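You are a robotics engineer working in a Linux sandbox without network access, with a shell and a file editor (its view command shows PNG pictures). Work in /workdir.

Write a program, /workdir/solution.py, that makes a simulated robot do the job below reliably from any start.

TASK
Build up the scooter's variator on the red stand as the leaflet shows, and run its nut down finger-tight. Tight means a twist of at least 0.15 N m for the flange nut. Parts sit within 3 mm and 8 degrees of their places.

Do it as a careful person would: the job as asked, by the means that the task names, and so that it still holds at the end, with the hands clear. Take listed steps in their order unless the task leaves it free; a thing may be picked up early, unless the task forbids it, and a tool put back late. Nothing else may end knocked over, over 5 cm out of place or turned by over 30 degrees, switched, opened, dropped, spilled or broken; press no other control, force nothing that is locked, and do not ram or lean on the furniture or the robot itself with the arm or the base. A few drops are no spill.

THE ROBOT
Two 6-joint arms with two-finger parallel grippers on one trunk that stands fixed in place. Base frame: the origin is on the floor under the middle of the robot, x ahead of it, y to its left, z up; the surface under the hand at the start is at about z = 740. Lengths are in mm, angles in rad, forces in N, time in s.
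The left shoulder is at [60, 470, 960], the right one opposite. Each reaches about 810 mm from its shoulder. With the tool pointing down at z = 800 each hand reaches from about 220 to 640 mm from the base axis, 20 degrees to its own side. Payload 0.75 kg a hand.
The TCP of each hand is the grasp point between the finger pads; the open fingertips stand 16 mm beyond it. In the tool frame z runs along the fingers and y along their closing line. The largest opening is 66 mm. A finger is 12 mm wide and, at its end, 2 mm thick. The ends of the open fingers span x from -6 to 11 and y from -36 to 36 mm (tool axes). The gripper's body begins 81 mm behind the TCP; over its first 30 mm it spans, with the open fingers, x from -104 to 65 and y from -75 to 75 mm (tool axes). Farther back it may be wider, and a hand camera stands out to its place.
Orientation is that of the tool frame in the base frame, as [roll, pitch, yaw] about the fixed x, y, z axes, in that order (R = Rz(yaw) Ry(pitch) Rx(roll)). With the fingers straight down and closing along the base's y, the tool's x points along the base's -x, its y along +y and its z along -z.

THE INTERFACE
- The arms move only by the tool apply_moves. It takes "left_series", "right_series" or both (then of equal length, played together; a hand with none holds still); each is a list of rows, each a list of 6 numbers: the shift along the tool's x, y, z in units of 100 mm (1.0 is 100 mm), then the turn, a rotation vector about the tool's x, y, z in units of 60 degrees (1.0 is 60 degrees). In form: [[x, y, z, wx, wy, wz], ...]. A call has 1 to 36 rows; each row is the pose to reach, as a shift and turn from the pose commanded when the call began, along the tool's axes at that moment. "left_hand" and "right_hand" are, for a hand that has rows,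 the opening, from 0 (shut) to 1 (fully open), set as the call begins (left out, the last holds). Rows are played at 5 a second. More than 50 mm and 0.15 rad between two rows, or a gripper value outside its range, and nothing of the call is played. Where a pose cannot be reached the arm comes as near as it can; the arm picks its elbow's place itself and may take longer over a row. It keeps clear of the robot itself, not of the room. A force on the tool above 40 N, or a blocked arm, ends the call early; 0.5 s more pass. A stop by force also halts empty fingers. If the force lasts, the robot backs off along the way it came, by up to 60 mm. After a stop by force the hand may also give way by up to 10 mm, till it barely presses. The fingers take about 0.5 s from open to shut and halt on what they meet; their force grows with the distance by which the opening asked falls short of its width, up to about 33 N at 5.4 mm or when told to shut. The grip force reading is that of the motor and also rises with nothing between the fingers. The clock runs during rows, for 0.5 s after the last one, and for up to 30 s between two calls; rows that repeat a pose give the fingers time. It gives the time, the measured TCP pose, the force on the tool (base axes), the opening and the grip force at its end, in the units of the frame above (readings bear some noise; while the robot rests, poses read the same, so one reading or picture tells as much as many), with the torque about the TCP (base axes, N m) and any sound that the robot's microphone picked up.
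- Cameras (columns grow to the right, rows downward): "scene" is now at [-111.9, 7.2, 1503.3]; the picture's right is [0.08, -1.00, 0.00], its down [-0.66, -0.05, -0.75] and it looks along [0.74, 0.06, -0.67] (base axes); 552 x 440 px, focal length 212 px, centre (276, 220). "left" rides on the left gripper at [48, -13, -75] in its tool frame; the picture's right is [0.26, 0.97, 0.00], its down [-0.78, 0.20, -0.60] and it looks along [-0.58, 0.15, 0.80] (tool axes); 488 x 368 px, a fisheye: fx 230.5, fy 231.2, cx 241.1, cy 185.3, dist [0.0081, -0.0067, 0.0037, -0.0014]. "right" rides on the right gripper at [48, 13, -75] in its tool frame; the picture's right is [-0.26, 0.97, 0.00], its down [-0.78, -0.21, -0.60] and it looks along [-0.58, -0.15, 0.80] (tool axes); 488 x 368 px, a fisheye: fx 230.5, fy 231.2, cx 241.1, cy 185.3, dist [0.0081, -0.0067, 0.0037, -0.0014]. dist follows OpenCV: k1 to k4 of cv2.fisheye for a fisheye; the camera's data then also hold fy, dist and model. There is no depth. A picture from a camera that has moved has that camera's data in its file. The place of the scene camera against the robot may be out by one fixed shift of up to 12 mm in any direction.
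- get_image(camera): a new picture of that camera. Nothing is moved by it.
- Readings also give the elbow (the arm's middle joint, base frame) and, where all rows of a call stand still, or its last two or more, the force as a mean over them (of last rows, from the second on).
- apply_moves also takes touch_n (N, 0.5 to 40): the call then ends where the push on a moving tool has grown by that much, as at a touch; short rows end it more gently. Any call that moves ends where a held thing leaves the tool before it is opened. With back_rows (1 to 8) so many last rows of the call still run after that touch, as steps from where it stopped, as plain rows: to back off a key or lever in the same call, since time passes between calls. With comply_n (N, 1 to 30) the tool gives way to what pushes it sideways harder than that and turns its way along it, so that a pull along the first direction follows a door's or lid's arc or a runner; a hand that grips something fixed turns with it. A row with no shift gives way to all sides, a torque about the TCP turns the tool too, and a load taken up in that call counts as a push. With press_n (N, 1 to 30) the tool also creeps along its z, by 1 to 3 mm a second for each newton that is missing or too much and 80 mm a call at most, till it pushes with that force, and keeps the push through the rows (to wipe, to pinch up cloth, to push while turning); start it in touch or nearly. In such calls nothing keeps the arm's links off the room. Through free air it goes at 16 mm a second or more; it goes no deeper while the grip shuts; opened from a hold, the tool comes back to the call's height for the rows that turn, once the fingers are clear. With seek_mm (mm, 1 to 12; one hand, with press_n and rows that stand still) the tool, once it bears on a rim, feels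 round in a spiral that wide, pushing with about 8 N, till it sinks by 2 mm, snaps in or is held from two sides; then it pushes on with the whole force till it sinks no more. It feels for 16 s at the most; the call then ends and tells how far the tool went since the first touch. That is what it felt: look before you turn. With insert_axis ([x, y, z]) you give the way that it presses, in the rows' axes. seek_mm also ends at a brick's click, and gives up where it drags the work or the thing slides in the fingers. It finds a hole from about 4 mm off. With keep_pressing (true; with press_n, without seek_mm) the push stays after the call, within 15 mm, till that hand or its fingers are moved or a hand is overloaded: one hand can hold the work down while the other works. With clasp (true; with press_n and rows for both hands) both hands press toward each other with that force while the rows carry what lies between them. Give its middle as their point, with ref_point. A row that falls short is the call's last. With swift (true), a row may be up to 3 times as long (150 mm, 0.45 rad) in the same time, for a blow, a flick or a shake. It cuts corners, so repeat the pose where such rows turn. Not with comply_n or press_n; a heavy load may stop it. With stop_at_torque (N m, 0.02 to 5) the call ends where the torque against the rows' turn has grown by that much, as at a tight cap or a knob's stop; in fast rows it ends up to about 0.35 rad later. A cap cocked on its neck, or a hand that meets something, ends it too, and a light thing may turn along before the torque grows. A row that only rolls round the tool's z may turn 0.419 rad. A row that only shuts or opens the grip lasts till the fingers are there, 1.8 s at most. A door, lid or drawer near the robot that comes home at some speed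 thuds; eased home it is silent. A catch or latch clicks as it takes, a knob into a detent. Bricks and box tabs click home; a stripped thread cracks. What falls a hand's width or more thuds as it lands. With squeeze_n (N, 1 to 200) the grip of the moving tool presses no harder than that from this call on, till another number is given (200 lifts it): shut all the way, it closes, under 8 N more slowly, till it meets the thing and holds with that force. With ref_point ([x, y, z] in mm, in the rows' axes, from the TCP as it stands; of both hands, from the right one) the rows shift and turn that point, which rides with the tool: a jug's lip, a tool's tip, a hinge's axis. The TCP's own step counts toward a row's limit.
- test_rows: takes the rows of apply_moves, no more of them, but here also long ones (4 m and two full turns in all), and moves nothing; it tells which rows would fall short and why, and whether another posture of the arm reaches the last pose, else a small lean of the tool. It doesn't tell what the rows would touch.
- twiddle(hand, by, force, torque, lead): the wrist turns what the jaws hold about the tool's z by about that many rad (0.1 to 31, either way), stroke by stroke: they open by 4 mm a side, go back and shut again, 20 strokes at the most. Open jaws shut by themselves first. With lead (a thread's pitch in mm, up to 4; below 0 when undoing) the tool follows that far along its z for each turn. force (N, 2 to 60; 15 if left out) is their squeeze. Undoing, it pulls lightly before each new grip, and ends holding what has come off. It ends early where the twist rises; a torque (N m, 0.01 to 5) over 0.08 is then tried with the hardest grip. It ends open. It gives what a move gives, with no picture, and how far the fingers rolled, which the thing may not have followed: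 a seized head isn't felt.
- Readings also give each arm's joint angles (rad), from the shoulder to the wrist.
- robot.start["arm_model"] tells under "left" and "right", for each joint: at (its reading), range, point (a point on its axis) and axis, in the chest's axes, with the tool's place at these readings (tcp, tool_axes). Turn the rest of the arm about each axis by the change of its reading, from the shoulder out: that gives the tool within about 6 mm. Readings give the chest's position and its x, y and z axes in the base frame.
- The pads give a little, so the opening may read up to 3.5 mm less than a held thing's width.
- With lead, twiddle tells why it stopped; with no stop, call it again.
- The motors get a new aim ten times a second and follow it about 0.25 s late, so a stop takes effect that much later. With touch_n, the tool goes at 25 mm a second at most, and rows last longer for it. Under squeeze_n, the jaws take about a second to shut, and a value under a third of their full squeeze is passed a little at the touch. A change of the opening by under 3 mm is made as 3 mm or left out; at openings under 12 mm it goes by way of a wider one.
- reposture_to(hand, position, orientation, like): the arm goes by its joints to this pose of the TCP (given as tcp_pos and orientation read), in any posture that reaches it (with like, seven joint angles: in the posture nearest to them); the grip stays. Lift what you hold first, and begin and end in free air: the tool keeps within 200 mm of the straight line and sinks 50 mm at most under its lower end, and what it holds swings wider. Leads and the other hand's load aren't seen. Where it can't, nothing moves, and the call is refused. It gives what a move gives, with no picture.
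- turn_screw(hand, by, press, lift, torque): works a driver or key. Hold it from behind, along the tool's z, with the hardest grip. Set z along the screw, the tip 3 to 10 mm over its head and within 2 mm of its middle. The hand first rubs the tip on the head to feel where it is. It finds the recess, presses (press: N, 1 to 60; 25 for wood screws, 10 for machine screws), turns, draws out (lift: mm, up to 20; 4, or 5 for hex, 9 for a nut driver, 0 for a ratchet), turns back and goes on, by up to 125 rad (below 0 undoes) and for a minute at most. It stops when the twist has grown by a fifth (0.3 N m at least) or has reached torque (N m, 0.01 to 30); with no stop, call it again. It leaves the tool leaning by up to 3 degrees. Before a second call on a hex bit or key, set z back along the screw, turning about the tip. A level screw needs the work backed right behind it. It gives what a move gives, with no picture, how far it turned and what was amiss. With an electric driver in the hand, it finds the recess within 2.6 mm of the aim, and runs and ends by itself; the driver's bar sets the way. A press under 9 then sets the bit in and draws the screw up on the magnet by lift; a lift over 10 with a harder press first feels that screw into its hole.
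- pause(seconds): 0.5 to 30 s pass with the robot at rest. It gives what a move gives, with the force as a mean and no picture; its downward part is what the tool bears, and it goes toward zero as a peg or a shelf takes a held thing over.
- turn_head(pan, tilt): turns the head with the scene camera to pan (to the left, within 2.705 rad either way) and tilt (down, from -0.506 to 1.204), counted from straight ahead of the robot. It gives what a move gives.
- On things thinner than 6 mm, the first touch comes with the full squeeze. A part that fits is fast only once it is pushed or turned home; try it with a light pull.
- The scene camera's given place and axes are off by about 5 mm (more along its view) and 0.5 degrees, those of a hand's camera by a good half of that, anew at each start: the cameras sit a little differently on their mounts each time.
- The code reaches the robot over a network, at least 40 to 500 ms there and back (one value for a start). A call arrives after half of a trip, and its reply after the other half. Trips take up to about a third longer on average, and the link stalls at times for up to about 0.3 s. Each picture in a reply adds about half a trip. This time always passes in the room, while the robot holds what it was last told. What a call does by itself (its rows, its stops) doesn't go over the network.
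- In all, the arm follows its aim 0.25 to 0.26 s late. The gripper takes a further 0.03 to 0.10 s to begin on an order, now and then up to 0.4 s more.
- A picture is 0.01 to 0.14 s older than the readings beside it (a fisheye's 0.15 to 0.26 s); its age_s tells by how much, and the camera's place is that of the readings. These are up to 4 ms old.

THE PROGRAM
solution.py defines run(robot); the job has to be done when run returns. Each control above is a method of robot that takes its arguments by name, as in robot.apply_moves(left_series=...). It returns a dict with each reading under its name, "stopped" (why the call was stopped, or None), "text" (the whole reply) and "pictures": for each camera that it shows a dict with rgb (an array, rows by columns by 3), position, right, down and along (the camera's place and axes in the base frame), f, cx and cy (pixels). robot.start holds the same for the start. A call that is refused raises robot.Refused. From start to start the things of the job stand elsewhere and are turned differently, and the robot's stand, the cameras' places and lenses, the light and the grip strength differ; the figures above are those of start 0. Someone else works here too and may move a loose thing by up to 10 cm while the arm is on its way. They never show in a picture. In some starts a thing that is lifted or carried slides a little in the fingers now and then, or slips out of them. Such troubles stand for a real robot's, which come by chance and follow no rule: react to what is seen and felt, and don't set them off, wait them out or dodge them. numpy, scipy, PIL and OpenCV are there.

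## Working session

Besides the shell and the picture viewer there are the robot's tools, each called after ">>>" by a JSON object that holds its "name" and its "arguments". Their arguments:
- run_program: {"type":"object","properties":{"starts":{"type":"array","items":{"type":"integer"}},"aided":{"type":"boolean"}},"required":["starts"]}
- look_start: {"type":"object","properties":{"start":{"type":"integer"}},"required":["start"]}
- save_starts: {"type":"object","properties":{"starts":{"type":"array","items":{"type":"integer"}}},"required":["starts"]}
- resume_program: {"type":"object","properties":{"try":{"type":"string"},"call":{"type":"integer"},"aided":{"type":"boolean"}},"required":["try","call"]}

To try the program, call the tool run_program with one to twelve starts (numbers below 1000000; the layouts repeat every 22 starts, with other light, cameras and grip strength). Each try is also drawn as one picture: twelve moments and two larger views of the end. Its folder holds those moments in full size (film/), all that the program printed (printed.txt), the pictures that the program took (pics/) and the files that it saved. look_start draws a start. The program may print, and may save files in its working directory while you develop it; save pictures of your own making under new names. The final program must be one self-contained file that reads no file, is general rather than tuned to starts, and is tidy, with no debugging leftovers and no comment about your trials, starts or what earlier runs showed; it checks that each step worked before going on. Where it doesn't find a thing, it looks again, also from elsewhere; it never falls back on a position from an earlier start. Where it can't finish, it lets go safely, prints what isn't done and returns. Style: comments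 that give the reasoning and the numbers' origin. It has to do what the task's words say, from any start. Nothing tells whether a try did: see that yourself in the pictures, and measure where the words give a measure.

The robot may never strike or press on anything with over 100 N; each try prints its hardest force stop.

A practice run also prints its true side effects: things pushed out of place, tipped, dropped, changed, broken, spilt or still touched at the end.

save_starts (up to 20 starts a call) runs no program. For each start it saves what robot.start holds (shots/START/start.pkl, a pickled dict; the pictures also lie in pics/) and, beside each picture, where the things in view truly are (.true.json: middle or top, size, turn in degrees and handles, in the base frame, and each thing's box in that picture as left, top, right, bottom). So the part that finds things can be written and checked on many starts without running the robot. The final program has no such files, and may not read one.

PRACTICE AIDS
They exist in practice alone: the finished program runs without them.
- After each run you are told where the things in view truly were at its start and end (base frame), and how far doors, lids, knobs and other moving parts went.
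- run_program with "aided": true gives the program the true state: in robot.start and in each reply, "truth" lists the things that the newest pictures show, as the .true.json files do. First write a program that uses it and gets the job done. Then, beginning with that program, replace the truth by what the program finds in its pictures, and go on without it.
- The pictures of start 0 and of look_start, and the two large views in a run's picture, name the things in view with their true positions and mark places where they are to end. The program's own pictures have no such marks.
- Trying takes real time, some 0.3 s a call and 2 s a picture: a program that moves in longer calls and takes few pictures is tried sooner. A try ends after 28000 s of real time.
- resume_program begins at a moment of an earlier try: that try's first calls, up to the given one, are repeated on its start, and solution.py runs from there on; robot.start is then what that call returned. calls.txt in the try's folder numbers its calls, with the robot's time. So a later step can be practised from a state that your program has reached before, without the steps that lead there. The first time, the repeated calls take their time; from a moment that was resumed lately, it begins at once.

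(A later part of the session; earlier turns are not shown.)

```bash
cd /workdir && cat src/f_colour.py src/g_bench.py src/h_find.py
```

```text
# ---------------------------------------------------------------- colours

class Colours:
    """The pixels of a hand camera's picture, sorted by their colour against the bench mat's."""

    def __init__(self, view):
        soft = cv2.GaussianBlur(view.rgb, (0, 0), 0.7)
        logs = np.log(soft + 8)
        red, blue, light = logs[..., 0] - logs[..., 1], logs[..., 2] - logs[..., 1], soft[..., 1]
        rows, columns = np.indices(light.shape)
        uv = np.dstack([columns, rows])
        self.rays = view.ray(uv[::2, ::2])
        self.view = view
        self.open = view.inside(uv, 2) & ~self.covered(view.screens, 2)
        # The mat is the only large blue thing; ratios to it cancel the camera's colour cast.
        bluish = self.open & (blue - red > 0.2) & (light > 60)
        if bluish.sum() > 3000 or view.arm.mat is None:
            view.arm.mat = [np.median(c[bluish]) for c in (red, blue, light)]
        red, blue, light = red - view.arm.mat[0], blue - view.arm.mat[1], light / view.arm.mat[2]
        self.light = light
        # Measured (red, blue) against the mat: wood (0.38, -0.4), rollers and brass (0.45, -0.8
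        # to -1.4; in a glare 0.25, -0.5), slides (-0.3, -0.7), the stand's foot (1.2, -0.1) and
        # steel (0.2, -0.07).
        self.mat = self.open & (red < 0.1) & (blue > -0.15) & (light > 0.35)
        self.wood = self.open & (red > 0.29) & (red < 0.62) & (blue < -0.27) & (blue > -0.66)
        self.masks = {
            "yellow": (red > 0.15) & (blue < np.minimum(-0.08 - 1.5 * red, -0.45)) & (light > 0.2),
            "green": (red < 0.1) & (blue < -0.22) & (red + blue < -0.42),
            "grey": (red > 0.1) & (red < 0.31) & (blue > -0.22) & (blue < 0.1),
            "red": (red > 0.75) & (blue > -0.4) & (light > 0.15)}
        for mask in self.masks.values():
            mask &= self.open

    def among(self, solids):
        """This picture, for fitting a part that these solids may partly hide."""
        colours = copy.copy(self)
        colours.view = copy.copy(self.view)
        colours.view.screens = self.view.screens + solids
        return colours

    def covered(self, solids, grow=0):
        """The pixels behind which some solids lie, and so many pixels round them."""
        hit = np.isfinite(self.view.reach(self.rays.reshape(-1, 3), solids))
        hit = np.kron(hit.reshape(self.rays.shape[:2]), np.ones((2, 2), np.uint8))
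        return cv2.dilate(hit, np.ones((2 * grow + 1,) * 2, np.uint8)) > 0

    def blobs(self, mask, z):
        """Each patch of a mask: its middle at height z, its area there (mm2), its pixels."""
        count, labels, stats, centres = cv2.connectedComponentsWithStats(mask.astype(np.uint8))
        for i in range(1, count):
            if stats[i, cv2.CC_STAT_AREA] >= 12:
                p = self.view.on_level(centres[i], z)
                scale = norm(p - self.view.eye) / self.view.f[0]
                yield p, stats[i, cv2.CC_STAT_AREA] * scale ** 2, labels == i


# ---------------------------------------------------------------- the bench and what is on it

BOARD = TABLE + 9  # top of the two parts boards
CLOTH = TABLE + 45  # folds of the duster
CELL = 3.0
GRID = np.mgrid[230:800:CELL, -600:600:CELL].transpose(1, 2, 0)
COLOUR = {"boss": "grey", "plate": "grey", "roller": "yellow", "nut": "yellow", "slide": "green"}
LUMP = Shape(3.0)  # stands in for a small thing that has not been looked at closely
LUMP.tube(0, 14, -12, 12)


class Part:
    def __init__(self, colour, T, kind=None):
        self.colour, self.T, self.kind = colour, T, kind
        self.failures = self.laid = 0
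        self.misses = []  # tool poses at which the fingers shut and did not get it

    @property
    def p(self):
        return self.T[:3, 3]

    @property
    def solid(self):
        return SHAPES.get(self.kind, LUMP), self.T

    def like_a_miss(self, tool):
        """For each miss, whether this grasp comes and closes within 20 degrees of it."""
        return [tool[:3, 2] @ T[:3, 2] > 0.94 and abs(tool[:3, 1] @ T[:3, 1]) > 0.94
                for T in self.misses]


@functools.lru_cache(None)
def gripper_points(opening):
    """Points on the gripper (tool frame) and the room each needs beyond the fingertips'."""
    points = []
    for back in 0, 2, 4.5, 8, 12, 17, 24, 32, 41, 51, 62, 77:
        xs = np.linspace(-1.2 - 0.36 * back, 8.5 + 0.21 * back + 6 * (back > 55), 5)
        ys = opening / 2 + np.linspace(0.08 * back, min(2.8 + 0.42 * back, 27), 3)
        points += itertools.product(xs, np.r_[ys, -ys], [15.7 - back])
    # The body as the task gives it, the camera in front of it and the wrist behind it.
    points += itertools.product(np.linspace(-104, 65, 13), np.linspace(-75, 75, 11), [-81])
    points += itertools.product(np.linspace(-104, 65, 7), np.linspace(-75, 75, 7), [-111])
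    points += itertools.product((35, 48, 61), (-28, -14, 0, 14, 28), [-68])
    points = np.r_[np.array(points), ring(50, -140, 16), ring(50, -175, 16)]
    return points, np.clip((8 - points[:, 2]) / 20, 0, 4)


class Bench:
    def __init__(self):
        self.stand = None
        self.fitted = []  # (kind, pose in the stand's frame) of what is already built in
        self.parts = []
        self.heights = np.full(GRID.shape[:2], TABLE)
        self.fixtures = []  # the leaflet, once it is seen
        self.decoys = []  # places where something looked like a steel part only from afar

    def floor(self, points):
        cell = np.round((np.asarray(points)[..., :2] - GRID[0, 0]) / CELL).astype(int)
        cell = np.clip(cell, 0, np.array(self.heights.shape) - 1)
        return self.heights[cell[..., 0], cell[..., 1]]

    def from_stud(self, p):
        return np.inf if self.stand is None else norm((p - self.stand[:3, 3])[:2])

    def seats(self, kind):
        return [T for other, T in self.fitted if other == kind]

    def floors(self, p, radius):
        """The levels that a thing at p may be resting on."""
        if self.from_stud(p) < RIM:  # the plate, or else the pulley's floor and its walls
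            return TABLE + np.array([55.5] if self.seats("plate") else [31, 38])
        levels = np.minimum(self.floor(p + ring(radius, 0, 12)), BOARD)
        on_foot = self.stand is not None and np.abs(carry(inv(self.stand), p)[:2]).max() < 70
        return np.unique(np.r_[levels, [TABLE + 11] * bool(on_foot)])

    def assembly(self):
        if self.stand is None:
            return []
        return [(STAND, self.stand)] + [(SHAPES[kind], self.stand @ T) for kind, T in self.fitted]

    def solids(self, but=None):
        return self.fixtures + self.assembly() + [p.solid for p in self.parts if p is not but]

    def room(self, points, margins, solids):
        """The least distance of some points from everything, less their margins."""
        floor = self.floor(points)
        # Pegs and rails stand up to 8 mm over the boards; only fingertips are let that low.
        room = points[:, 2] - floor - 2 * margins * (floor == BOARD)
        for shape, T in solids:
            near = np.flatnonzero(((points - T[:3, 3]) ** 2).sum(1) < (shape.radius + 25) ** 2)
            if len(near):
                room[near] = np.minimum(room[near], shape.distance(carry(inv(T), points[near])))
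        return (room - margins).min()

    def clearance(self, tool, opening, solids=None, held=None):
        points, margins = gripper_points(round(opening))
        if held:
            corners = carry(held[1], held[0].corners)
            points, margins = np.r_[points, corners], np.r_[margins, np.zeros(len(corners))]
        return self.room(carry(tool, points), margins, self.solids() if solids is None else solids)

    def chart(self, pictures):
        """Map the boards and the duster from pictures sorted by colour."""
        cells = np.dstack([GRID, np.full(GRID.shape[:2], BOARD)])
        mat, wood, cloth = np.zeros((3, *GRID.shape[:2]))
        for colours in pictures:
            view = colours.view
            uv = view.pixel(cells).astype(np.float32)
            near = np.linalg.norm(cells - view.eye, axis=-1) < 420
            free = ~colours.covered(self.fixtures + self.assembly(), 2)
            yellow = np.zeros_like(free)
            for _, area, pixels in colours.blobs(colours.masks["yellow"], BOARD):
                if area > 1800:  # more than three rollers side by side
                    yellow |= pixels
            for votes, mask in (mat, colours.mat), (wood, colours.wood), (cloth, yellow):
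                votes += near * cv2.remap((mask & free).astype(np.uint8), uv, None, cv2.INTER_NEAREST)
        self.heights[:] = TABLE
        for votes, height in (wood - mat - cloth, BOARD), (cloth - mat - wood, CLOTH):
            mask = ndimage.binary_opening(votes > 0, iterations=2).astype(np.uint8)
            for outline in cv2.findContours(mask, cv2.RETR_EXTERNAL, cv2.CHAIN_APPROX_SIMPLE)[0]:
                # Parts leave holes in a board's picture, but a board is convex.
                outline = cv2.convexHull(outline) if height == BOARD else outline
                if cv2.contourArea(outline) * CELL ** 2 > 1500:
                    cv2.fillPoly(self.heights, [outline], height)

    def find_leaflet(self, pictures):
        """The leaflet stands on the front edge of the one large pale patch behind the stand."""
        edge = []
        for colours in pictures:
            paper = colours.masks["grey"] & (colours.light > 1.0) & ~colours.covered(self.assembly(), 3)
            for _, area, pixels in colours.blobs(ndimage.binary_opening(paper, iterations=2), TABLE):
                x, y, _ = colours.view.on_level(np.argwhere(pixels)[:, ::-1], TABLE).T
                for strip in range(-450, 450, 10):
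                    near = x[(np.abs(y - strip) < 5) & (x > 560) & (x < 850)]
                    if area > 20000 and len(near) > 5:
                        edge.append((near.min(), strip))
        if len(edge) < 20:
            return

        def on_line(angle):
            ahead = np.array(edge) @ [np.cos(angle), np.sin(angle)]
            near = np.abs(ahead - ahead[:, None]) < 4
            return near[near.sum(1).argmax()]

        angle = max(np.radians(np.arange(-15, 15.1, 0.5)), key=lambda a: on_line(a).sum())
        x, y = (np.array(edge)[on_line(angle)] @ rz(angle)[:2, :2]).T
        leaflet = Shape(3.0)  # it leans back by more than 1 in 4
        leaflet.block([(back, end, z) for end in (y.min() - 5, y.max() + 5)
                       for back, z in ((0, 0), (75, 300), (190, 0))])
        # Its lowest strip is in shadow, so it begins some 4 mm before its pale patch does.
        self.fixtures = [(leaflet, rz(angle) @ shift(np.median(x) - 4, 0, TABLE))]
        print("leaflet", angle / DEG, np.median(x), y.min(), y.max())  #D

    def in_bounds(self, p):
        return (GRID[0, 0, 0] < p[0] < 780 and abs(p[1]) < 540
                and (self.floor(p + ring(8, 0, 6)) < CLOTH).all())


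# ---------------------------------------------------------------- finding things in pictures

# The ways each part can rest: which of its own directions points up, and how many quarter
# turns it is from the way it goes in.
RESTS = {"boss": [((0, 0, 1), 0), ((1, 0, 0), 1)],
         "roller": [((1, 0, 0), 0), ((0, 0, 1), 1)],
         "plate": [((0, 0, 1), 0)],
         "nut": [((0, 0, 1), 0), ((0, 1, 0.2), 1), ((0, 0, -1), 2)],
         "slide": [((0, 0, 1), 0), ((1, 0, 0), 1), ((-1, 0, 0), 1), ((0, 1, 0), 1),
                   ((0, -1, 0), 1), ((0, 0, -1), 2)]}
# The turn about its own z after which a part looks the same.
SYMMETRY = {"boss": 0, "roller": 0, "plate": 120 * DEG, "nut": 60 * DEG, "slide": 2 * PI}


def upright(up):
    """The least turn that makes this direction point up."""
    up = unit(up)
    axis = np.cross(up, UP) if abs(up[2]) < 0.9999 else np.array([1.0, 0, 0])
    return turn(unit(axis) * np.arccos(np.clip(up[2], -1, 1)))


def attitudes(kind, ups, step):
    """All the different looks of a part with one of these directions up, step apart."""
    for up in ups:
        if abs(unit(up)[2]) > 0.9999:
            period = SYMMETRY[kind]
        else:
            period = PI if SYMMETRY[kind] == 0 and up[2] == 0 else 2 * PI
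        for yaw in np.arange(0, period + 1e-6 - step / 2 * (period > 0), step):
            yield rz(yaw) @ upright(up)


def askew(kind):
    """Directions that may point up when a part leans on something."""
    if SYMMETRY[kind] == 0:
        return [(np.sin(a), 0, np.cos(a)) for a in np.radians([22, 45, 68])]
    if kind == "slide":
        return [up for up in itertools.product((-1, 0, 1), repeat=3) if np.abs(up).sum() > 1]
    tilts = [11] if kind == "plate" else [22, 45]
    turns = np.arange(0, SYMMETRY[kind] - 0.01, 30 * DEG)
    return [(np.sin(a) * np.cos(b), np.sin(a) * np.sin(b), np.cos(a))
            for a in np.radians(tilts) for b in turns]


def foot(shape, T):
    """How far a posed shape reaches below its origin."""
    return -(shape.corners @ T[2, :3]).min()


def overlap(colours, kind, T):
    """The share of the part's outline, and of the band round it, that has the right colour."""
    if kind == "boss":  # it mirrors whatever is round it
        return 1.0
    view, shape = colours.view, SHAPES[kind]
    uv = view.pixel(carry(T, shape.corners))
    low = np.maximum(uv.min(0).astype(int) - 4, 0)
    high = np.minimum(uv.max(0).astype(int) + 6, view.rgb.shape[1::-1])
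    if (high - low < 3).any():
        return 0.0
    window = np.s_[low[1]:high[1], low[0]:high[0]]
    rays = view.ray(np.dstack(np.mgrid[window][::-1]).reshape(-1, 2))
    hit = view.reach(rays, [(shape, T)]) < view.reach(rays, view.screens)
    hit = hit.reshape(high[::-1] - low[::-1])
    hit, mask = map(ndimage.binary_fill_holes, (hit, colours.masks[COLOUR[kind]][window]))
    counted = ndimage.binary_dilation(hit, iterations=4) & colours.open[window]
    return (hit & mask & counted).sum() / (((hit | mask) & counted).sum() + 10)


def refit(colours, kind, T, prior, spans=(4, 3, 3, 2, 2)):
    """The fit near T, with a score from 0 to 1 for edges and colour together."""
    fit = fit_edges([colours.view], SHAPES[kind], T, prior, spans)
    fit.kind = kind
    fit.score = fit.agree * overlap(colours, kind, fit.T) * min(fit.count / 30, 1)
    return fit


def hypotheses(colours, kind, uv, floors, ups, loose, keep=6):
    """The best fits of a part that shows at pixel uv and touches one of these floors."""
    view, shape = colours.view, SHAPES[kind]
    found = []
    for R in attitudes(kind, ups, 8 * DEG if kind == "plate" else 20 * DEG):
        for floor in floors:
            z = floor + foot(shape, R)
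            T = pose(view.on_level(uv, z)) @ R
            # A patch's middle is off the part's by up to half the part's size.
            angle = (0.7 if kind == "boss" else 0.3) * shape.radius / norm(T[:3, 3] - view.eye)
            T, score = sweep(view, shape, T, angle, max(1.5, angle * view.f[0] / 6))
            found.append((score, pose(view.on_level(view.pixel(T[:3, 3]), z), T[:3, :3])))
    found.sort(key=lambda item: -item[0])
    prior = spread((5, 5, 4), (12, 12, 15)) if loose else spread((5, 5, 1.2), (2, 2, 15))
    spans = (6, 5, 4, 3, 2, 2) if loose else (4, 3, 3, 2, 2)
    return [refit(colours, kind, T, prior, spans) for _, T in found[:keep]]


def recognise(colours, kinds, p, bench, thorough=True):
    """What lies at p, and how: fits, best first."""
    uv, fits = colours.view.pixel(p), []
    for kind in kinds:
        floors = bench.floors(p, SHAPES[kind].radius + 3)
        fits += hypotheses(colours, kind, uv, floors, [up for up, _ in RESTS[kind]], kind == "plate")
    if thorough and (len(floors) > 1 or max(fit.score for fit in fits) < 0.6):
        for kind in kinds:
            for fit in hypotheses(colours, kind, uv, floors[:1] + 2, askew(kind), True):
                fit.score *= 1 if kind == "plate" else 0.92  # the freer fit must earn its place
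                fits.append(fit)
    return sorted(fits, key=lambda fit: -fit.score)


def track(colours, kind, T, mm=4.0):
    """The fit of a part that lies within so many millimetres of T, at the same height."""
    view = colours.view
    found = sweep(view, SHAPES[kind], T, mm / norm(T[:3, 3] - view.eye), 1.5)[0]
    T = pose(view.on_level(view.pixel(found[:3, 3]), T[2, 3]), T[:3, :3])
    return refit(colours, kind, T, spread((3, 3, 1.2), (2.5, 2.5, 8)))


def cross_check(pictures, fit):
    """A fit made good in several pictures at once, which also tells its height."""
    joint = fit_edges([colours.view for colours in pictures], SHAPES[fit.kind], fit.T,
                      spread(3, (4, 4, 8)), (5, 4, 3, 3, 2))
    # From one picture to the next the camera's pose errs by about 0.7 mm.
    joint.kind, joint.score = fit.kind, np.mean([
        refit(colours, fit.kind, joint.T, spread(0.7, 1.5), (3, 2, 2)).score for colours in pictures])
    return joint


def alike(a, b):
    """Whether two fits show the same part lying the same way in the same place."""
    if a.kind != b.kind or norm((a.T - b.T)[:3, 3]) > 5:
        return False
    turns = [gap(a.T @ spin, b.T)[3:] for spin in lookalikes(a.kind)]
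    return min(map(norm, turns)) < 25 * DEG


def lookalikes(kind):
    """The turns that leave a part as it was (every 15 degrees, for a round one)."""
    if SYMMETRY[kind]:
        return [rz(a) for a in np.arange(0, 2 * PI - 0.01, SYMMETRY[kind])]
    return [rz(a) @ rx(flip) for a in np.radians(range(0, 360, 15)) for flip in (0, PI)]


def distinct(fits, most=3):
    """The best fits that differ from each other."""
    kept = []
    for fit in sorted(fits, key=lambda fit: -fit.score):
        if len(kept) < most and not any(alike(fit, other) for other in kept):
            kept.append(fit)
    return kept


def resting(view, fit, bench):
    """A fit's pose as the grasps need it: not sunk into the bench, and a round part's x level."""
    T, shape = fit.T, SHAPES[fit.kind]
    # Blur makes a small part look smaller, and so up to 4 mm farther away.
    lowest = bench.floors(T[:3, 3], shape.radius + 3)[0] - 1 + foot(shape, T)
    if 0 < lowest - T[2, 3] < 5:
        T = pose(view.on_level(view.pixel(T[:3, 3]), lowest), T[:3, :3])
    return levelled(fit.kind, T)


def levelled(kind, T):
    if SYMMETRY[kind] or abs(T[2, 2]) > 0.97:
        return T
    x = unit(np.cross(UP, T[:3, 2]))
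    return pose(T[:3, 3], np.c_[x, np.cross(T[:3, 2], x), T[:3, 2]])


def patches(colours, bench, colour, but=None):
    """The patches of a colour that nothing known accounts for: middle, area, and if it is whole."""
    view = colours.view
    # A stray yellow or green part also shows on the stand or the plate, or before the leaflet.
    bare = [LUMP]
    if colour != "grey":
        bare += [STAND, SHAPES["plate"]] + [shape for shape, _ in bench.fixtures]
    known = [solid for solid in bench.solids(but) if solid[0] not in bare]
    mask = colours.masks[colour] & ~colours.covered(known, 3)
    # Grey also arises where wood and mat blur together, but only a pixel or two wide.
    if colour == "grey":
        mask = cv2.morphologyEx(mask.astype(np.uint8), cv2.MORPH_OPEN, np.ones((3, 3), np.uint8))
    cut = ndimage.binary_dilation(~colours.open, iterations=2)
    for p, area, pixels in colours.blobs(mask, BOARD + 4):
        ray, length = unit(p - view.eye), norm(p - view.eye)
        if view.reach(ray[None], bench.fixtures)[0] < length:  # it is only printed on the leaflet
            continue
        nearer = min(view.reach(ray[None], bench.assembly())[0] - 8, length)
        p, area = view.eye + nearer * ray, area * (nearer / length) ** 2
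        if area > 90 and bench.in_bounds(p) and nearer < 400:
            yield p, area, not (pixels & cut).any()


def note_small_parts(pictures, bench):
    """List the yellow and green things, each where its nearest picture shows it."""
    for colour in "yellow", "green":
        seen = [(norm(p - colours.view.eye), p, colours.view) for colours in pictures
                for p, area, whole in patches(colours, bench, colour) if whole and area < 1800]
        for distance, p, view in sorted(seen, key=lambda item: item[0]):
            if all(norm(np.cross(part.p - view.eye, unit(p - view.eye))) > 11 + 0.02 * distance
                   for part in bench.parts if part.colour == colour):
                if bench.from_stud(p) > RIM:
                    p = view.on_level(view.pixel(p), min(bench.floor(p), BOARD) + 8)
                bench.parts.append(Part(colour, pose(p)))


def forget_missing(colours, bench):
    """Strike off the yellow and green things that a close picture ought to show, and does not."""
    view = colours.view
    for part in list(bench.parts):
        points = part.p + np.r_[ring(4, 0, 6), ring(9, 0, 12)]
        if part.colour != "grey" and norm(part.p - view.eye) < 230 \
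                and view.sees(points, bench.solids(part)).all():
            u, v = view.pixel(points).round().astype(int).T
            if colours.open[v, u].all() and not colours.masks[part.colour][v, u].any():
                print("  forgetting", part.kind or part.colour, part.p, "in view", view.index)  #D
                bench.parts.remove(part)


def note_steel_part(pictures, bench, kind):
    """The plate and the boss are grey like much else, so their edges have to show as well."""
    least, most = (3000, 14000) if kind == "plate" else (90, 1800)
    seen = [(norm(p - colours.view.eye) + 150 * (not whole), p, colours) for colours in pictures
            for p, area, whole in patches(colours, bench, "grey") if least < area < most]
    tried, best = [], (0.25, None)
    for _, p, colours in sorted(seen, key=lambda item: item[0]):
        if sum(norm(p - other) < 25 for other in tried) >= 2 or best[0] > 0.55:
            continue
        tried.append(p)
        for fit in recognise(colours, [kind], p, bench, kind == "plate")[:2]:
            views = [c.view for c in pictures if norm(c.view.eye - p) < 380
                     and c.view.sees(fit.T[None, :3, 3], bench.assembly())[0]]
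            support = sorted(sweep(view, SHAPES[kind], fit.T, 0.012, 1.5)[1] for view in views)
            score = np.sqrt(fit.score * max(sum(support[-3:]), 0) / 3)
            score *= 0.6 ** sum(norm(fit.T[:3, 3] - decoy) < 25 for decoy in bench.decoys)
            print("  ", kind, P6(fit.T), "%.2f %.2f" % (fit.score, score), np.round(support, 2).tolist())  #D
            best = max(best, (score, fit.T), key=lambda item: item[0])
    if best[1] is not None:
        bench.parts.append(Part("grey", best[1], kind))


def sight_stand(view, T, screens=(), search=0.0):
    """Fit the stand near T; search is how far (rad) it may be off in the picture."""
    view = copy.copy(view)
    view.screens = view.screens + list(screens)
    if not search:
        return fit_edges([view], STAND, T, spread(3, 1.5), (4, 3, 2, 2))
    away = T[:3, 3] - view.eye
    starts = [sweep(view, STAND, pose(farther * search * away) @ T @ rz(a * search), search)
              for a in (-0.5, 0, 0.5) for farther in (-0.3, 0, 0.3)]
    starts.sort(key=lambda item: -item[1])
    fit = max((fit_edges([view], STAND, T, spread(15, 5), (6, 4, 4, 3, 3, 2, 2, 2))
               for T, _ in starts[:3]), key=lambda fit: fit.agree)
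    # From far off, the first fit may stop short.
    return sight_stand(view, fit.T, search=2 * DEG) if search > 4 * DEG else fit


def discover_stand(colours):
    """The stand's pose from one picture, but for half a turn; None if it does not show."""
    view = colours.view
    red = np.concatenate([np.zeros((0, 2))] + [
        np.argwhere(pixels)[:, ::-1] for p, area, pixels in colours.blobs(colours.masks["red"], TABLE + 11)
        if area > 300 and 250 < p[0] < 720 and abs(p[1]) < 400])
    if len(red) < 150:
        return None
    corners = view.on_level(red, TABLE + 11)[:, :2]
    middle = (np.percentile(corners, 1, 0) + np.percentile(corners, 99, 0)) / 2
    T = shift(*middle, TABLE)
    # Before the arm is calibrated, the bench may seem over a centimetre higher or lower.
    for step, blur in (6, 2.5), (2, 1.2):
        grid = np.mgrid[-13:14, -13:14, -2:3].reshape(3, -1).T * [step, step, 0.8 * step + 2]
        poses = [shift(*d) @ T for d in grid]
        T = poses[likeness(view, ROUND, poses, blur).argmax()]
    T = fit_edges([view], ROUND, T, spread(10, 3), (4, 4, 3, 3)).T
    turns = sorted(((likeness(view, STAND, [T @ rz(a)], 1.5)[0], a)
                    for a in np.radians(range(0, 180, 3))), reverse=True)
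    return max((fit_edges([view], STAND, T @ rz(a), spread(10, 4)) for _, a in turns[:4]),
               key=lambda fit: fit.agree)
```

```bash
cd /workdir && cat src/i_grasp.py; cat devhook.py; cat replay.py; cat brief.py; cat build.py
```

```text
# ---------------------------------------------------------------- choosing grasps

PAD = np.array([3.0, 0, 11])  # the spot of the pads that is laid on a part (tool frame)
# Where each part belongs, in the stand's frame.
SEATS = {"boss": [shift(z=33)],
         "roller": [T @ shift(33.7, 0, 41) @ rx(PI / 2) for T in CHANNELS],
         "plate": [T @ shift(z=59) for T in RIBS],
         "slide": [T @ shift(50, 0, 57.3) for T in RIBS],
         "nut": [shift(z=72)]}
# How far the tool may lean (degrees) as it builds a part in, and how high over the seat it starts.
LEAN = {"boss": 21, "roller": 36, "plate": 11, "slide": 11, "nut": 3}
ENTRY = {"boss": 78, "roller": 30, "plate": 38, "slide": 18, "nut": 25}


def lean(T):
    return np.arccos(np.clip(-T[2, 2], -1, 1)) / DEG


def pinches(kind):
    """Closing direction, point between the pads, width, and whether it serves to build in."""
    x, y, z = np.eye(3)
    across = ring(1, 0, 24)[:12]
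    return {"boss": [(a, h * z, 22, h != 0) for a in across for h in (12, 0, -12)],
            "roller": [(z, 0 * z, 15, True)] + [(a, 0 * z, 20, False) for a in across],
            "plate": [(a, 3.5 * z, 30, True) for a in across],
            "nut": [(a, 2.2 * z, 19, True) for a in across[2::4]]
            + [(a, 2.2 * z, 21.8, False) for a in across[::4]],
            "slide": [(y, 5 * z, 20, True), (x, 2 * z, 12, False), (z, 0 * z, 18.8, False)],
            "stand": [(a, 50 * z, 12, False) for a in across]}[kind]


class Grasp:
    """The tool's pose T in the part's frame, and the part's width there."""

    def __init__(self, T, width, builds, rough=False):
        self.T, self.width, self.builds, self.rough = T, width, builds, rough

    def holds(self, opening):
        """Whether fingers that halted at this opening have the part; the pads give up to 3.5 mm."""
        return (8 if self.rough else self.width - 4.5) < opening < self.width + 2.5

    def moved(self, T):
        return Grasp(self.T @ T, self.width, self.builds, self.rough)


@functools.lru_cache(None)
def grasps(kind):
    found = []
    for closing, point, width, builds in pinches(kind):
        first = -UP if closing[2] == 0 else np.array([1.0, 0, 0])
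        for y, angle in itertools.product((closing, -closing), range(0, 360, 5)):
            T = pose(point, np.c_[np.cross(y, first), y, first]) @ ry(angle * DEG)
            # The nut has to lie on the tool's axis, which is what the wrist turns about.
            T = T @ pose(-PAD * [kind != "nut", 1, 1])
            # The boss is built in by the end that is nearer to the hand.
            found.append(Grasp(T, width, builds and (kind != "boss" or T[2, 2] * point[2] < 0)))
    return found


def rough_grasps(kind, T):
    """Grasps that take no notice of a part's faces: good enough to bring it to a better place."""
    corners = SHAPES[kind].corners @ T[:3, :3].T
    found = []
    for yaw, slant, angle in itertools.product(range(0, 360, 15), (0, -14, 14), range(-50, 51, 10)):
        R = rz(yaw * DEG) @ rx(slant * DEG) @ ry(angle * DEG) @ DOWN
        width = np.ptp(corners @ R[:3, 1])
        if width < 45:
            found.append(Grasp(inv(T) @ pose(T[:3, 3]) @ R @ pose(-PAD), width, False, True))
    return found


def turns_needed(kind, up):
    """How many quarter turns a part with this direction up is from the way it goes in."""
    if SYMMETRY[kind] == 0:
        up = np.array([norm(up[:2]), 0, abs(up[2])])
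    return max(RESTS[kind], key=lambda rest: unit(rest[0]) @ up)[1] if kind != "nut" else \
        round(np.arccos(np.clip(up[2], -1, 1)) / (PI / 2))


def posture_cost(arm, T, lift):
    """The awkwardness of a tool pose that is also needed so much higher; inf if out of reach."""
    q = arm.joints(T, 0.03)
    if q is None or arm.joints(shift(z=lift) @ T) is None:
        return np.inf
    wrist = T[:3, 3] - WRIST * T[:3, 2]
    if norm((wrist - SHOULDER[arm.hand])[:2]) < 190:  # the arm would fold onto itself
        return np.inf
    spare = np.minimum(q - LOWEST, HIGHEST - q)
    return 40 * np.maximum(0.3 - spare, 0).sum() + 1.5 * abs(q[5])


def room_cost(room):
    """Under 2.5 mm of room costs more and more; a little less than none is a mere brush."""
    return 3 * max(2.5 - room, 0) ** 2 if room > -4 else np.inf


class Planner:
    """Chooses how to take a part, and where it then goes: to its seat, or to a better place."""

    def __init__(self, bench, arms):
        self.bench, self.arms = bench, arms
        self.shunned = []  # places where a part could not be set down

    def free_seats(self, kind):
        return [T for T in SEATS[kind]
                if all(norm((T - taken)[:3, 3]) > 15 for taken in self.bench.seats(kind))]

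    def seating(self, arm, kind, grasp, solids):
        """The cost of building a part in with this grasp, and its best pose on the stand."""
        options = []
        for seat, spin in itertools.product(self.free_seats(kind), lookalikes(kind)):
            T = self.bench.stand @ seat @ spin @ grasp.T
            if lean(T) < LEAN[kind]:
                cost = posture_cost(arm, T, ENTRY[kind]) + 0.5 * lean(T)
                options.append((cost, seat @ spin, T))
        best = np.inf, None
        for cost, seat, T in sorted(options, key=lambda option: option[0]):
            if cost >= best[0]:
                break
            cost += room_cost(self.bench.clearance(shift(z=2.5) @ T, grasp.width + 4, solids))
            best = min(best, (cost, seat), key=lambda option: option[0])
        return best

    def spots(self, arm, part, keep_clear=()):
        """Bare places on the mat where the hand has room and reaches down upright, best first."""
        size = SHAPES[part.kind].radius
        others = [(T[:2, 3], 95 if shape is STAND else shape.radius)
                  for shape, T in self.bench.solids(part)[len(self.bench.fixtures):]]
        others += [(p, 95) for p in keep_clear] + [(p, 10) for p in self.shunned]
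        found = []
        for x, y in itertools.product(range(290, 480, 15), range(120, 470, 15)):
            p = np.array([x, arm.side * y, TABLE])
            if norm((p - SHOULDER[arm.hand])[:2]) < 530 and x - size > 245 \
                    and self.bench.floor(p + ring(size + 15, 0, 16)).max() == TABLE:
                room = min([norm(p[:2] - other) - r - size for other, r in others] + [70])
                if room > 22:
                    found.append((0.1 * abs(x - 330) + 0.04 * abs(y - 270) - 0.6 * room, p))
        found.sort(key=lambda item: item[0])
        apart = []
        for _, p in found:
            if len(apart) < 5 and all(norm(p - other) > 40 for other in apart):
                apart.append(p)
        return apart

    def layings(self, kind, grasp):
        """Attitudes in which this grasp can set a part down: cost, turns left, attitude."""
        closing, approach = grasp.T[:3, 1], grasp.T[:3, 2]
        ups = [unit(up) for up, _ in RESTS[kind]]
        if kind in ("boss", "roller", "nut"):  # these lie on any side
            side = np.cross(closing, UP) if abs(closing[2]) < 0.7 else approach * [1, 1, 0]
            ups = [UP, -UP, unit(side), -unit(side)]
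        for up in ups:
            if abs(up @ closing) < 0.26 and up @ approach < -0.45:
                R = upright(up)
                angle = lean(R @ grasp.T)
                # Let go up to 12 degrees askew, a part rights itself, and the hand leans less.
                for less in (0, 6, 12) if angle > 25 else (0,):
                    tipped = turn(unit(np.cross((R @ grasp.T)[:3, 2], -UP)) * less * DEG) @ R
                    yield 0.3 * angle + 0.6 * less, turns_needed(kind, up), tipped

    def laying(self, arm, part, grasp, spots, solids):
        """The cost of setting a part down with this grasp, and its best pose on the mat."""
        best = np.inf, None
        for cost, turns, R in sorted(self.layings(part.kind, grasp), key=lambda o: o[0] + 100 * o[1]):
            height = UP * foot(SHAPES[part.kind], R)
            for (rank, p), yaw in itertools.product(enumerate(spots), range(0, 360, 20)):
                T = pose(p + height) @ rz(yaw * DEG) @ R
                total = cost + 100 * turns + 2 * rank
                if total < best[0]:
                    total += posture_cost(arm, T @ grasp.T, 35)
                if total < best[0] and turns == 1 and SYMMETRY[part.kind]:
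                    # The grasp that is to stand it up will have to lean in from its top.
                    onward = pose(T[:3, 3]) @ rz(heading(T[:, 2])) @ ry(50 * DEG) @ DOWN
                    total += sum(min(posture_cost(arm, onward @ rz(a), 30), 20) for a in (0, PI))
                if total < best[0]:
                    total += room_cost(self.bench.clearance(T @ grasp.T, grasp.width + 10, solids))
                best = min(best, (total, T), key=lambda option: option[0])
        return best

    def picks(self, T, choice):
        """The grasps of a part at T that an arm reaches, cheapest first."""
        found = []
        for grasp in choice:
            tool = T @ grasp.T
            slant = np.arcsin(min(abs(tool[2, 1]), 1)) / DEG
            if lean(tool) < 56 and slant < 46:
                for arm in self.arms:
                    cost = posture_cost(arm, tool, 30) + 0.3 * lean(tool) + 0.6 * slant
                    if cost < np.inf and arm.joints(tool @ shift(z=-30)) is not None:
                        found.append((cost, arm, grasp))
        return sorted(found, key=lambda item: item[0])

    def fit_in(self, T, grasp, solids):
        """The cost of getting the fingers round a part, the grasp as it fits, and the opening."""
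        best = np.inf, None, None
        for back, play in itertools.product((0, 1.5, 3), (12, 7)):
            cost = 2.5 * back + 12 - play
            if cost < best[0]:
                shorter = grasp.moved(shift(z=-back))
                cost += room_cost(min(self.bench.clearance(T @ shorter.T @ shift(z=-away),
                                                           grasp.width + play, solids)
                                      for away in (0, 15)))
                best = min(best, (cost, shorter, grasp.width + play), key=lambda option: option[0])
        return best

    def plan(self, part, build=True, keep_clear=()):
        """Arm, grasp, opening, and whether the part can go straight to its seat; or None."""
        kind, solids = part.kind, self.bench.solids(part)
        spots = {arm: self.spots(arm, part, keep_clear) for arm in self.arms}
        best, picks = (np.inf, None), self.picks(part.T, grasps(kind))
        # A detour by the mat costs 60, and 100 more for each turn that is left after it.
        for way, extra in ("direct", 0), ("by the mat", 60), ("rough", 110):
            direct = way == "direct"
            if extra >= best[0] or direct and not (build and turns_needed(kind, part.T[2, :3]) == 0):
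                continue
            if way == "rough":
                picks = self.picks(part.T, rough_grasps(kind, part.T))
            for cost, arm, grasp in picks:
                if direct and not grasp.builds:
                    continue
                cost += extra + 25 * sum(part.like_a_miss(part.T @ grasp.T))
                least = 0 if direct else min(
                    [c + 100 * left for c, left, _ in self.layings(kind, grasp)] + [np.inf])
                if cost + least >= best[0]:
                    continue
                more, grasp, opening = self.fit_in(part.T, grasp, solids)
                if cost + more + least >= best[0]:
                    continue
                if direct:
                    more += self.seating(arm, kind, grasp, solids)[0]
                else:
                    more += self.laying(arm, part, grasp, spots[arm], solids)[0]
                best = min(best, (cost + more, (arm, grasp, opening, direct)), key=lambda o: o[0])
        print("plan %s cost %.0f" % (part.kind, best[0]), best[1] and (best[1][0].hand, round(best[1][1].width, 1), "lean %.0f" % lean(part.T @ best[1][1].T), round(best[1][2]), best[1][3], "rough" * best[1][1].rough))  #D
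        return best[1]
import pickle as _pk, os as _os
np.set_printoptions(suppress=True, linewidth=200, precision=1)
_VIEWS=[]; _LAGS=[]; _LAST={}
def dev_view(v):
    v.index=len(_VIEWS); _VIEWS.append(v); v.truth=_LAST.get('truth'); v.call=_LAST.get('n')
def dev_dump(job=None,name='views.pkl'):
    out=[]
    for v in _VIEWS:
        held=None
        if v.held: held=([k for k,s in SHAPES.items() if s is v.held[0]][0],v.held[1])
        out.append(dict(pic=v.picture,hand=v.arm.hand,read=v.read,width=v.width,held=held,T=v.T,tool=v.tool,marks=getattr(v,'marks',[]),offset=v.arm.offset,flange=v.arm.flange,mount=v.arm.mount,told=v.arm.told_mount,truth=v.truth,call=v.call))
    _pk.dump(out,open(name,'wb')); _pk.dump(_LAGS,open('lags.pkl','wb'))
def dev_mark(v,kind,T,label=''):
    if not hasattr(v,'marks'): v.marks=[]
    v.marks.append((kind,inv(v.T)@T,label))
def P6(T):
    return '[%.1f %.1f %.1f | z %.2f %.2f %.2f yaw %.1f]'%(*T[:3,3],*T[:3,2],heading(T[:,0])/DEG)
def D6(d):
    return '(%.1f %.1f %.1f | %.1f %.1f %.1f)'%(*d[:3],*(d[3:]/DEG))
class Counter:
    def __init__(s,r,n=0): s.__dict__.update(r=r,n=n)
    def __getattr__(s,k):
        a=getattr(s.r,k)
        if k in('start','Refused') or not callable(a): return a
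        def f(*x,**y):
            s.__dict__['n']+=1
            r=a(*x,**y); _LAST.update(truth=r.get('truth'),n=s.n)
            return r
        return f
def _shape_state(s): return s.__dict__
def dev_save(w,name,**extra):
    st=dict(n=w.robot.n,goal=w.goal,stay=w.stay,sweeps=w.sweeps,extra=extra,
      arms=[{k:v for k,v in a.__dict__.items() if k not in('robot','reply','held')} for a in w.arms],
      bench={k:v for k,v in w.bench.__dict__.items() if k not in('parts','fixtures')},
      parts=[dict(p.__dict__) for p in w.bench.parts],fixtures=[(s.__dict__,T) for s,T in w.bench.fixtures],
      sightings=[dict(s.__dict__,arm=s.arm.hand) for s in w.sightings])
    _pk.dump(st,open(name+'.ck','wb')); print('CHECKPOINT',name,'call',w.robot.n,'cpu %.0f'%__import__('time').process_time())
def _make(cls,d):
    o=cls.__new__(cls); o.__dict__.update(d); return o
def dev_load(cls,robot,path):
    st=_pk.load(open(path,'rb')); w=cls.__new__(cls); w.robot=robot=Counter(robot,st['n']); w.stay=st['stay']; w.sweeps=st.get('sweeps',1); w.carried=None
    w.arms=[_make(Arm,dict(d,robot=robot,held=None)) for d in st['arms']]
    for a in w.arms:
        if a.hand+'_tcp_pos' in robot.start: a.note(robot.start)
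    w.bench=_make(Bench,st['bench']); w.bench.parts=[_make(Part,d) for d in st['parts']]; w.bench.fixtures=[(_make(Shape,d),T) for d,T in st['fixtures']]
    w.sightings=[_make(Sighting,dict(d,arm=w.arms[HANDS.index(d['arm'])])) for d in st['sightings']]
    w.planner=Planner(w.bench,w.arms); w.goal=st.get("goal"); w.extra=st['extra']
    return w
exec(open('/workdir/dev.py').read())
class FakeArm:
    def __init__(s,hand): s.hand=hand; s.mat=None; s.side=1 if hand=='left' else -1
    at=Arm.at
def load(run,name='views.pkl',final=True):
    D=pickle.load(open(f'/workdir/runs/{run}/{name}','rb'))
    arms={h:FakeArm(h) for h in HANDS}; V=[]
    _VIEWS.clear()
    for d in D:
        a=arms[d['hand']]; a.offset=d['offset'].copy(); a.flange=d.get('flange',np.zeros(2)); a.mount=d['mount']; a.told_mount=d['told']; a.width=d['width']
        a.held=(SHAPES[d['held'][0]],d['held'][1]) if d['held'] else None
        v=HandView(d['pic'],a,d['read']); v.marks=d['marks']; v.T0=d['T']; v.truth=d.get('truth'); v.call=d.get('call'); V.append(v)
    return arms,V
def show_masks(c):
    im=(c.view.rgb*0.5).astype(np.uint8)
    for k,col in ('yellow',(255,255,0)),('green',(0,255,0)),('grey',(255,255,255)),('red',(255,0,0)): im[c.masks[k]]=col
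    return im
def marks(v,scale=2,box=None,gain=1.0):
    return overlay(v,[((STAND if k=='stand' else SHAPES[k]),v.T@T) for k,T,_ in v.marks],scale,box,gain)
def gallery(V,idx=None,r=55,scale=3,cols=6,out='/tmp/m.png',plain=False,gain=1.0,skip=('stand',)):
    ims=[];lab=[]
    for v in V:
        if idx is not None and v.index not in idx: continue
        m=[x for x in v.marks if x[0] not in skip]
        if not m: continue
        c=v.pixel((v.T@m[0][1])[:3,3])
        if plain: ims.append(overlay(v,[],scale,(c,r),gain)); lab.append(v.index)
        ims.append(marks(v,scale,(c,r),gain)); lab.append('%d %s'%(v.index,m[0][2]))
    if out: save(ims,cols=cols,labels=lab,out=out)
    return ims,lab
import sys,re
# the lines of a run that tell of anything out of the ordinary
for run in sys.argv[1:]:
    L=open('/workdir/runs/%s/printed.txt'%run).read().splitlines(); print('=====',run,len(L))
    plans=[]
    for i,l in enumerate(L):
        s=l.strip(); show=False
        if s.startswith('plan'):
            m=s.split(); plans.append(m[1][0]+m[3]+('R' if 'rough' in s else '')); continue
        if s.startswith('stand in'):
            m=s.split(); show=float(m[4])<0.68 and i>25 or (i>45 and max(abs(float(x.strip('()'))) for x in m[6:8])>4)
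        elif s.startswith('pre-grasp'): m=s.split(); show=float(m[2])<0.4 or max(abs(float(x.strip('()'))) for x in m[3:6])>3.5
        elif s.startswith('hold'): m=s.split(); show=float(m[4])<0.3 or max(abs(float(x.strip('()'))) for x in m[7:10])>4.5 or max(abs(float(x.strip('()'))) for x in m[11:14])>8
        elif s.startswith('feel'): show=not s.startswith('feel (0, 0)')
        elif s.startswith('seat'): m=s.split(); show=float(m[2])<0.45 or max(abs(float(x.strip('()'))) for x in m[-7:-4])>2.5
        elif s.startswith('examine'): show=float(re.search(r"'(\d\.\d+)'",s).group(1))<0.4
        elif s.startswith('calibrated'): show=float(s.split('rms')[1].split()[0])>1.6
        elif s.startswith('drag behind'): show=max(abs(float(x)) for x in re.search(r'\[(.*?)\]',s).group(1).split())>11
        elif s.startswith('arrived'): show=max(abs(float(x.strip('()'))) for x in s.split()[1:4])>16
        elif re.match(r'(at grasp|press|laid|down|coaxed|nut \d|stroke|CHECKPOINT|left fingers|right fingers|discover|marks|leaflet|plate \[|boss \[|\[\()',s): show=False
        elif 'torque grew' in s: show=False
        else: show=True
        if show: print(i,s[:170])
    print('plans',' '.join(plans))
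import sys,glob,re
args=sys.argv[1:]; final='--final' in args
text=''.join(open(f).read() for f in sorted(glob.glob('/workdir/src/*.py')))
if final:
    text=''.join(l for l in text.splitlines(True) if not l.rstrip().endswith('#D'))
else:
    text+='\n\n'+open('/workdir/devhook.py').read()
    for f in args: text+='\n\n'+open(f).read()
open('/workdir/solution.py','w').write(text)
compile(text,'solution.py','exec')
```

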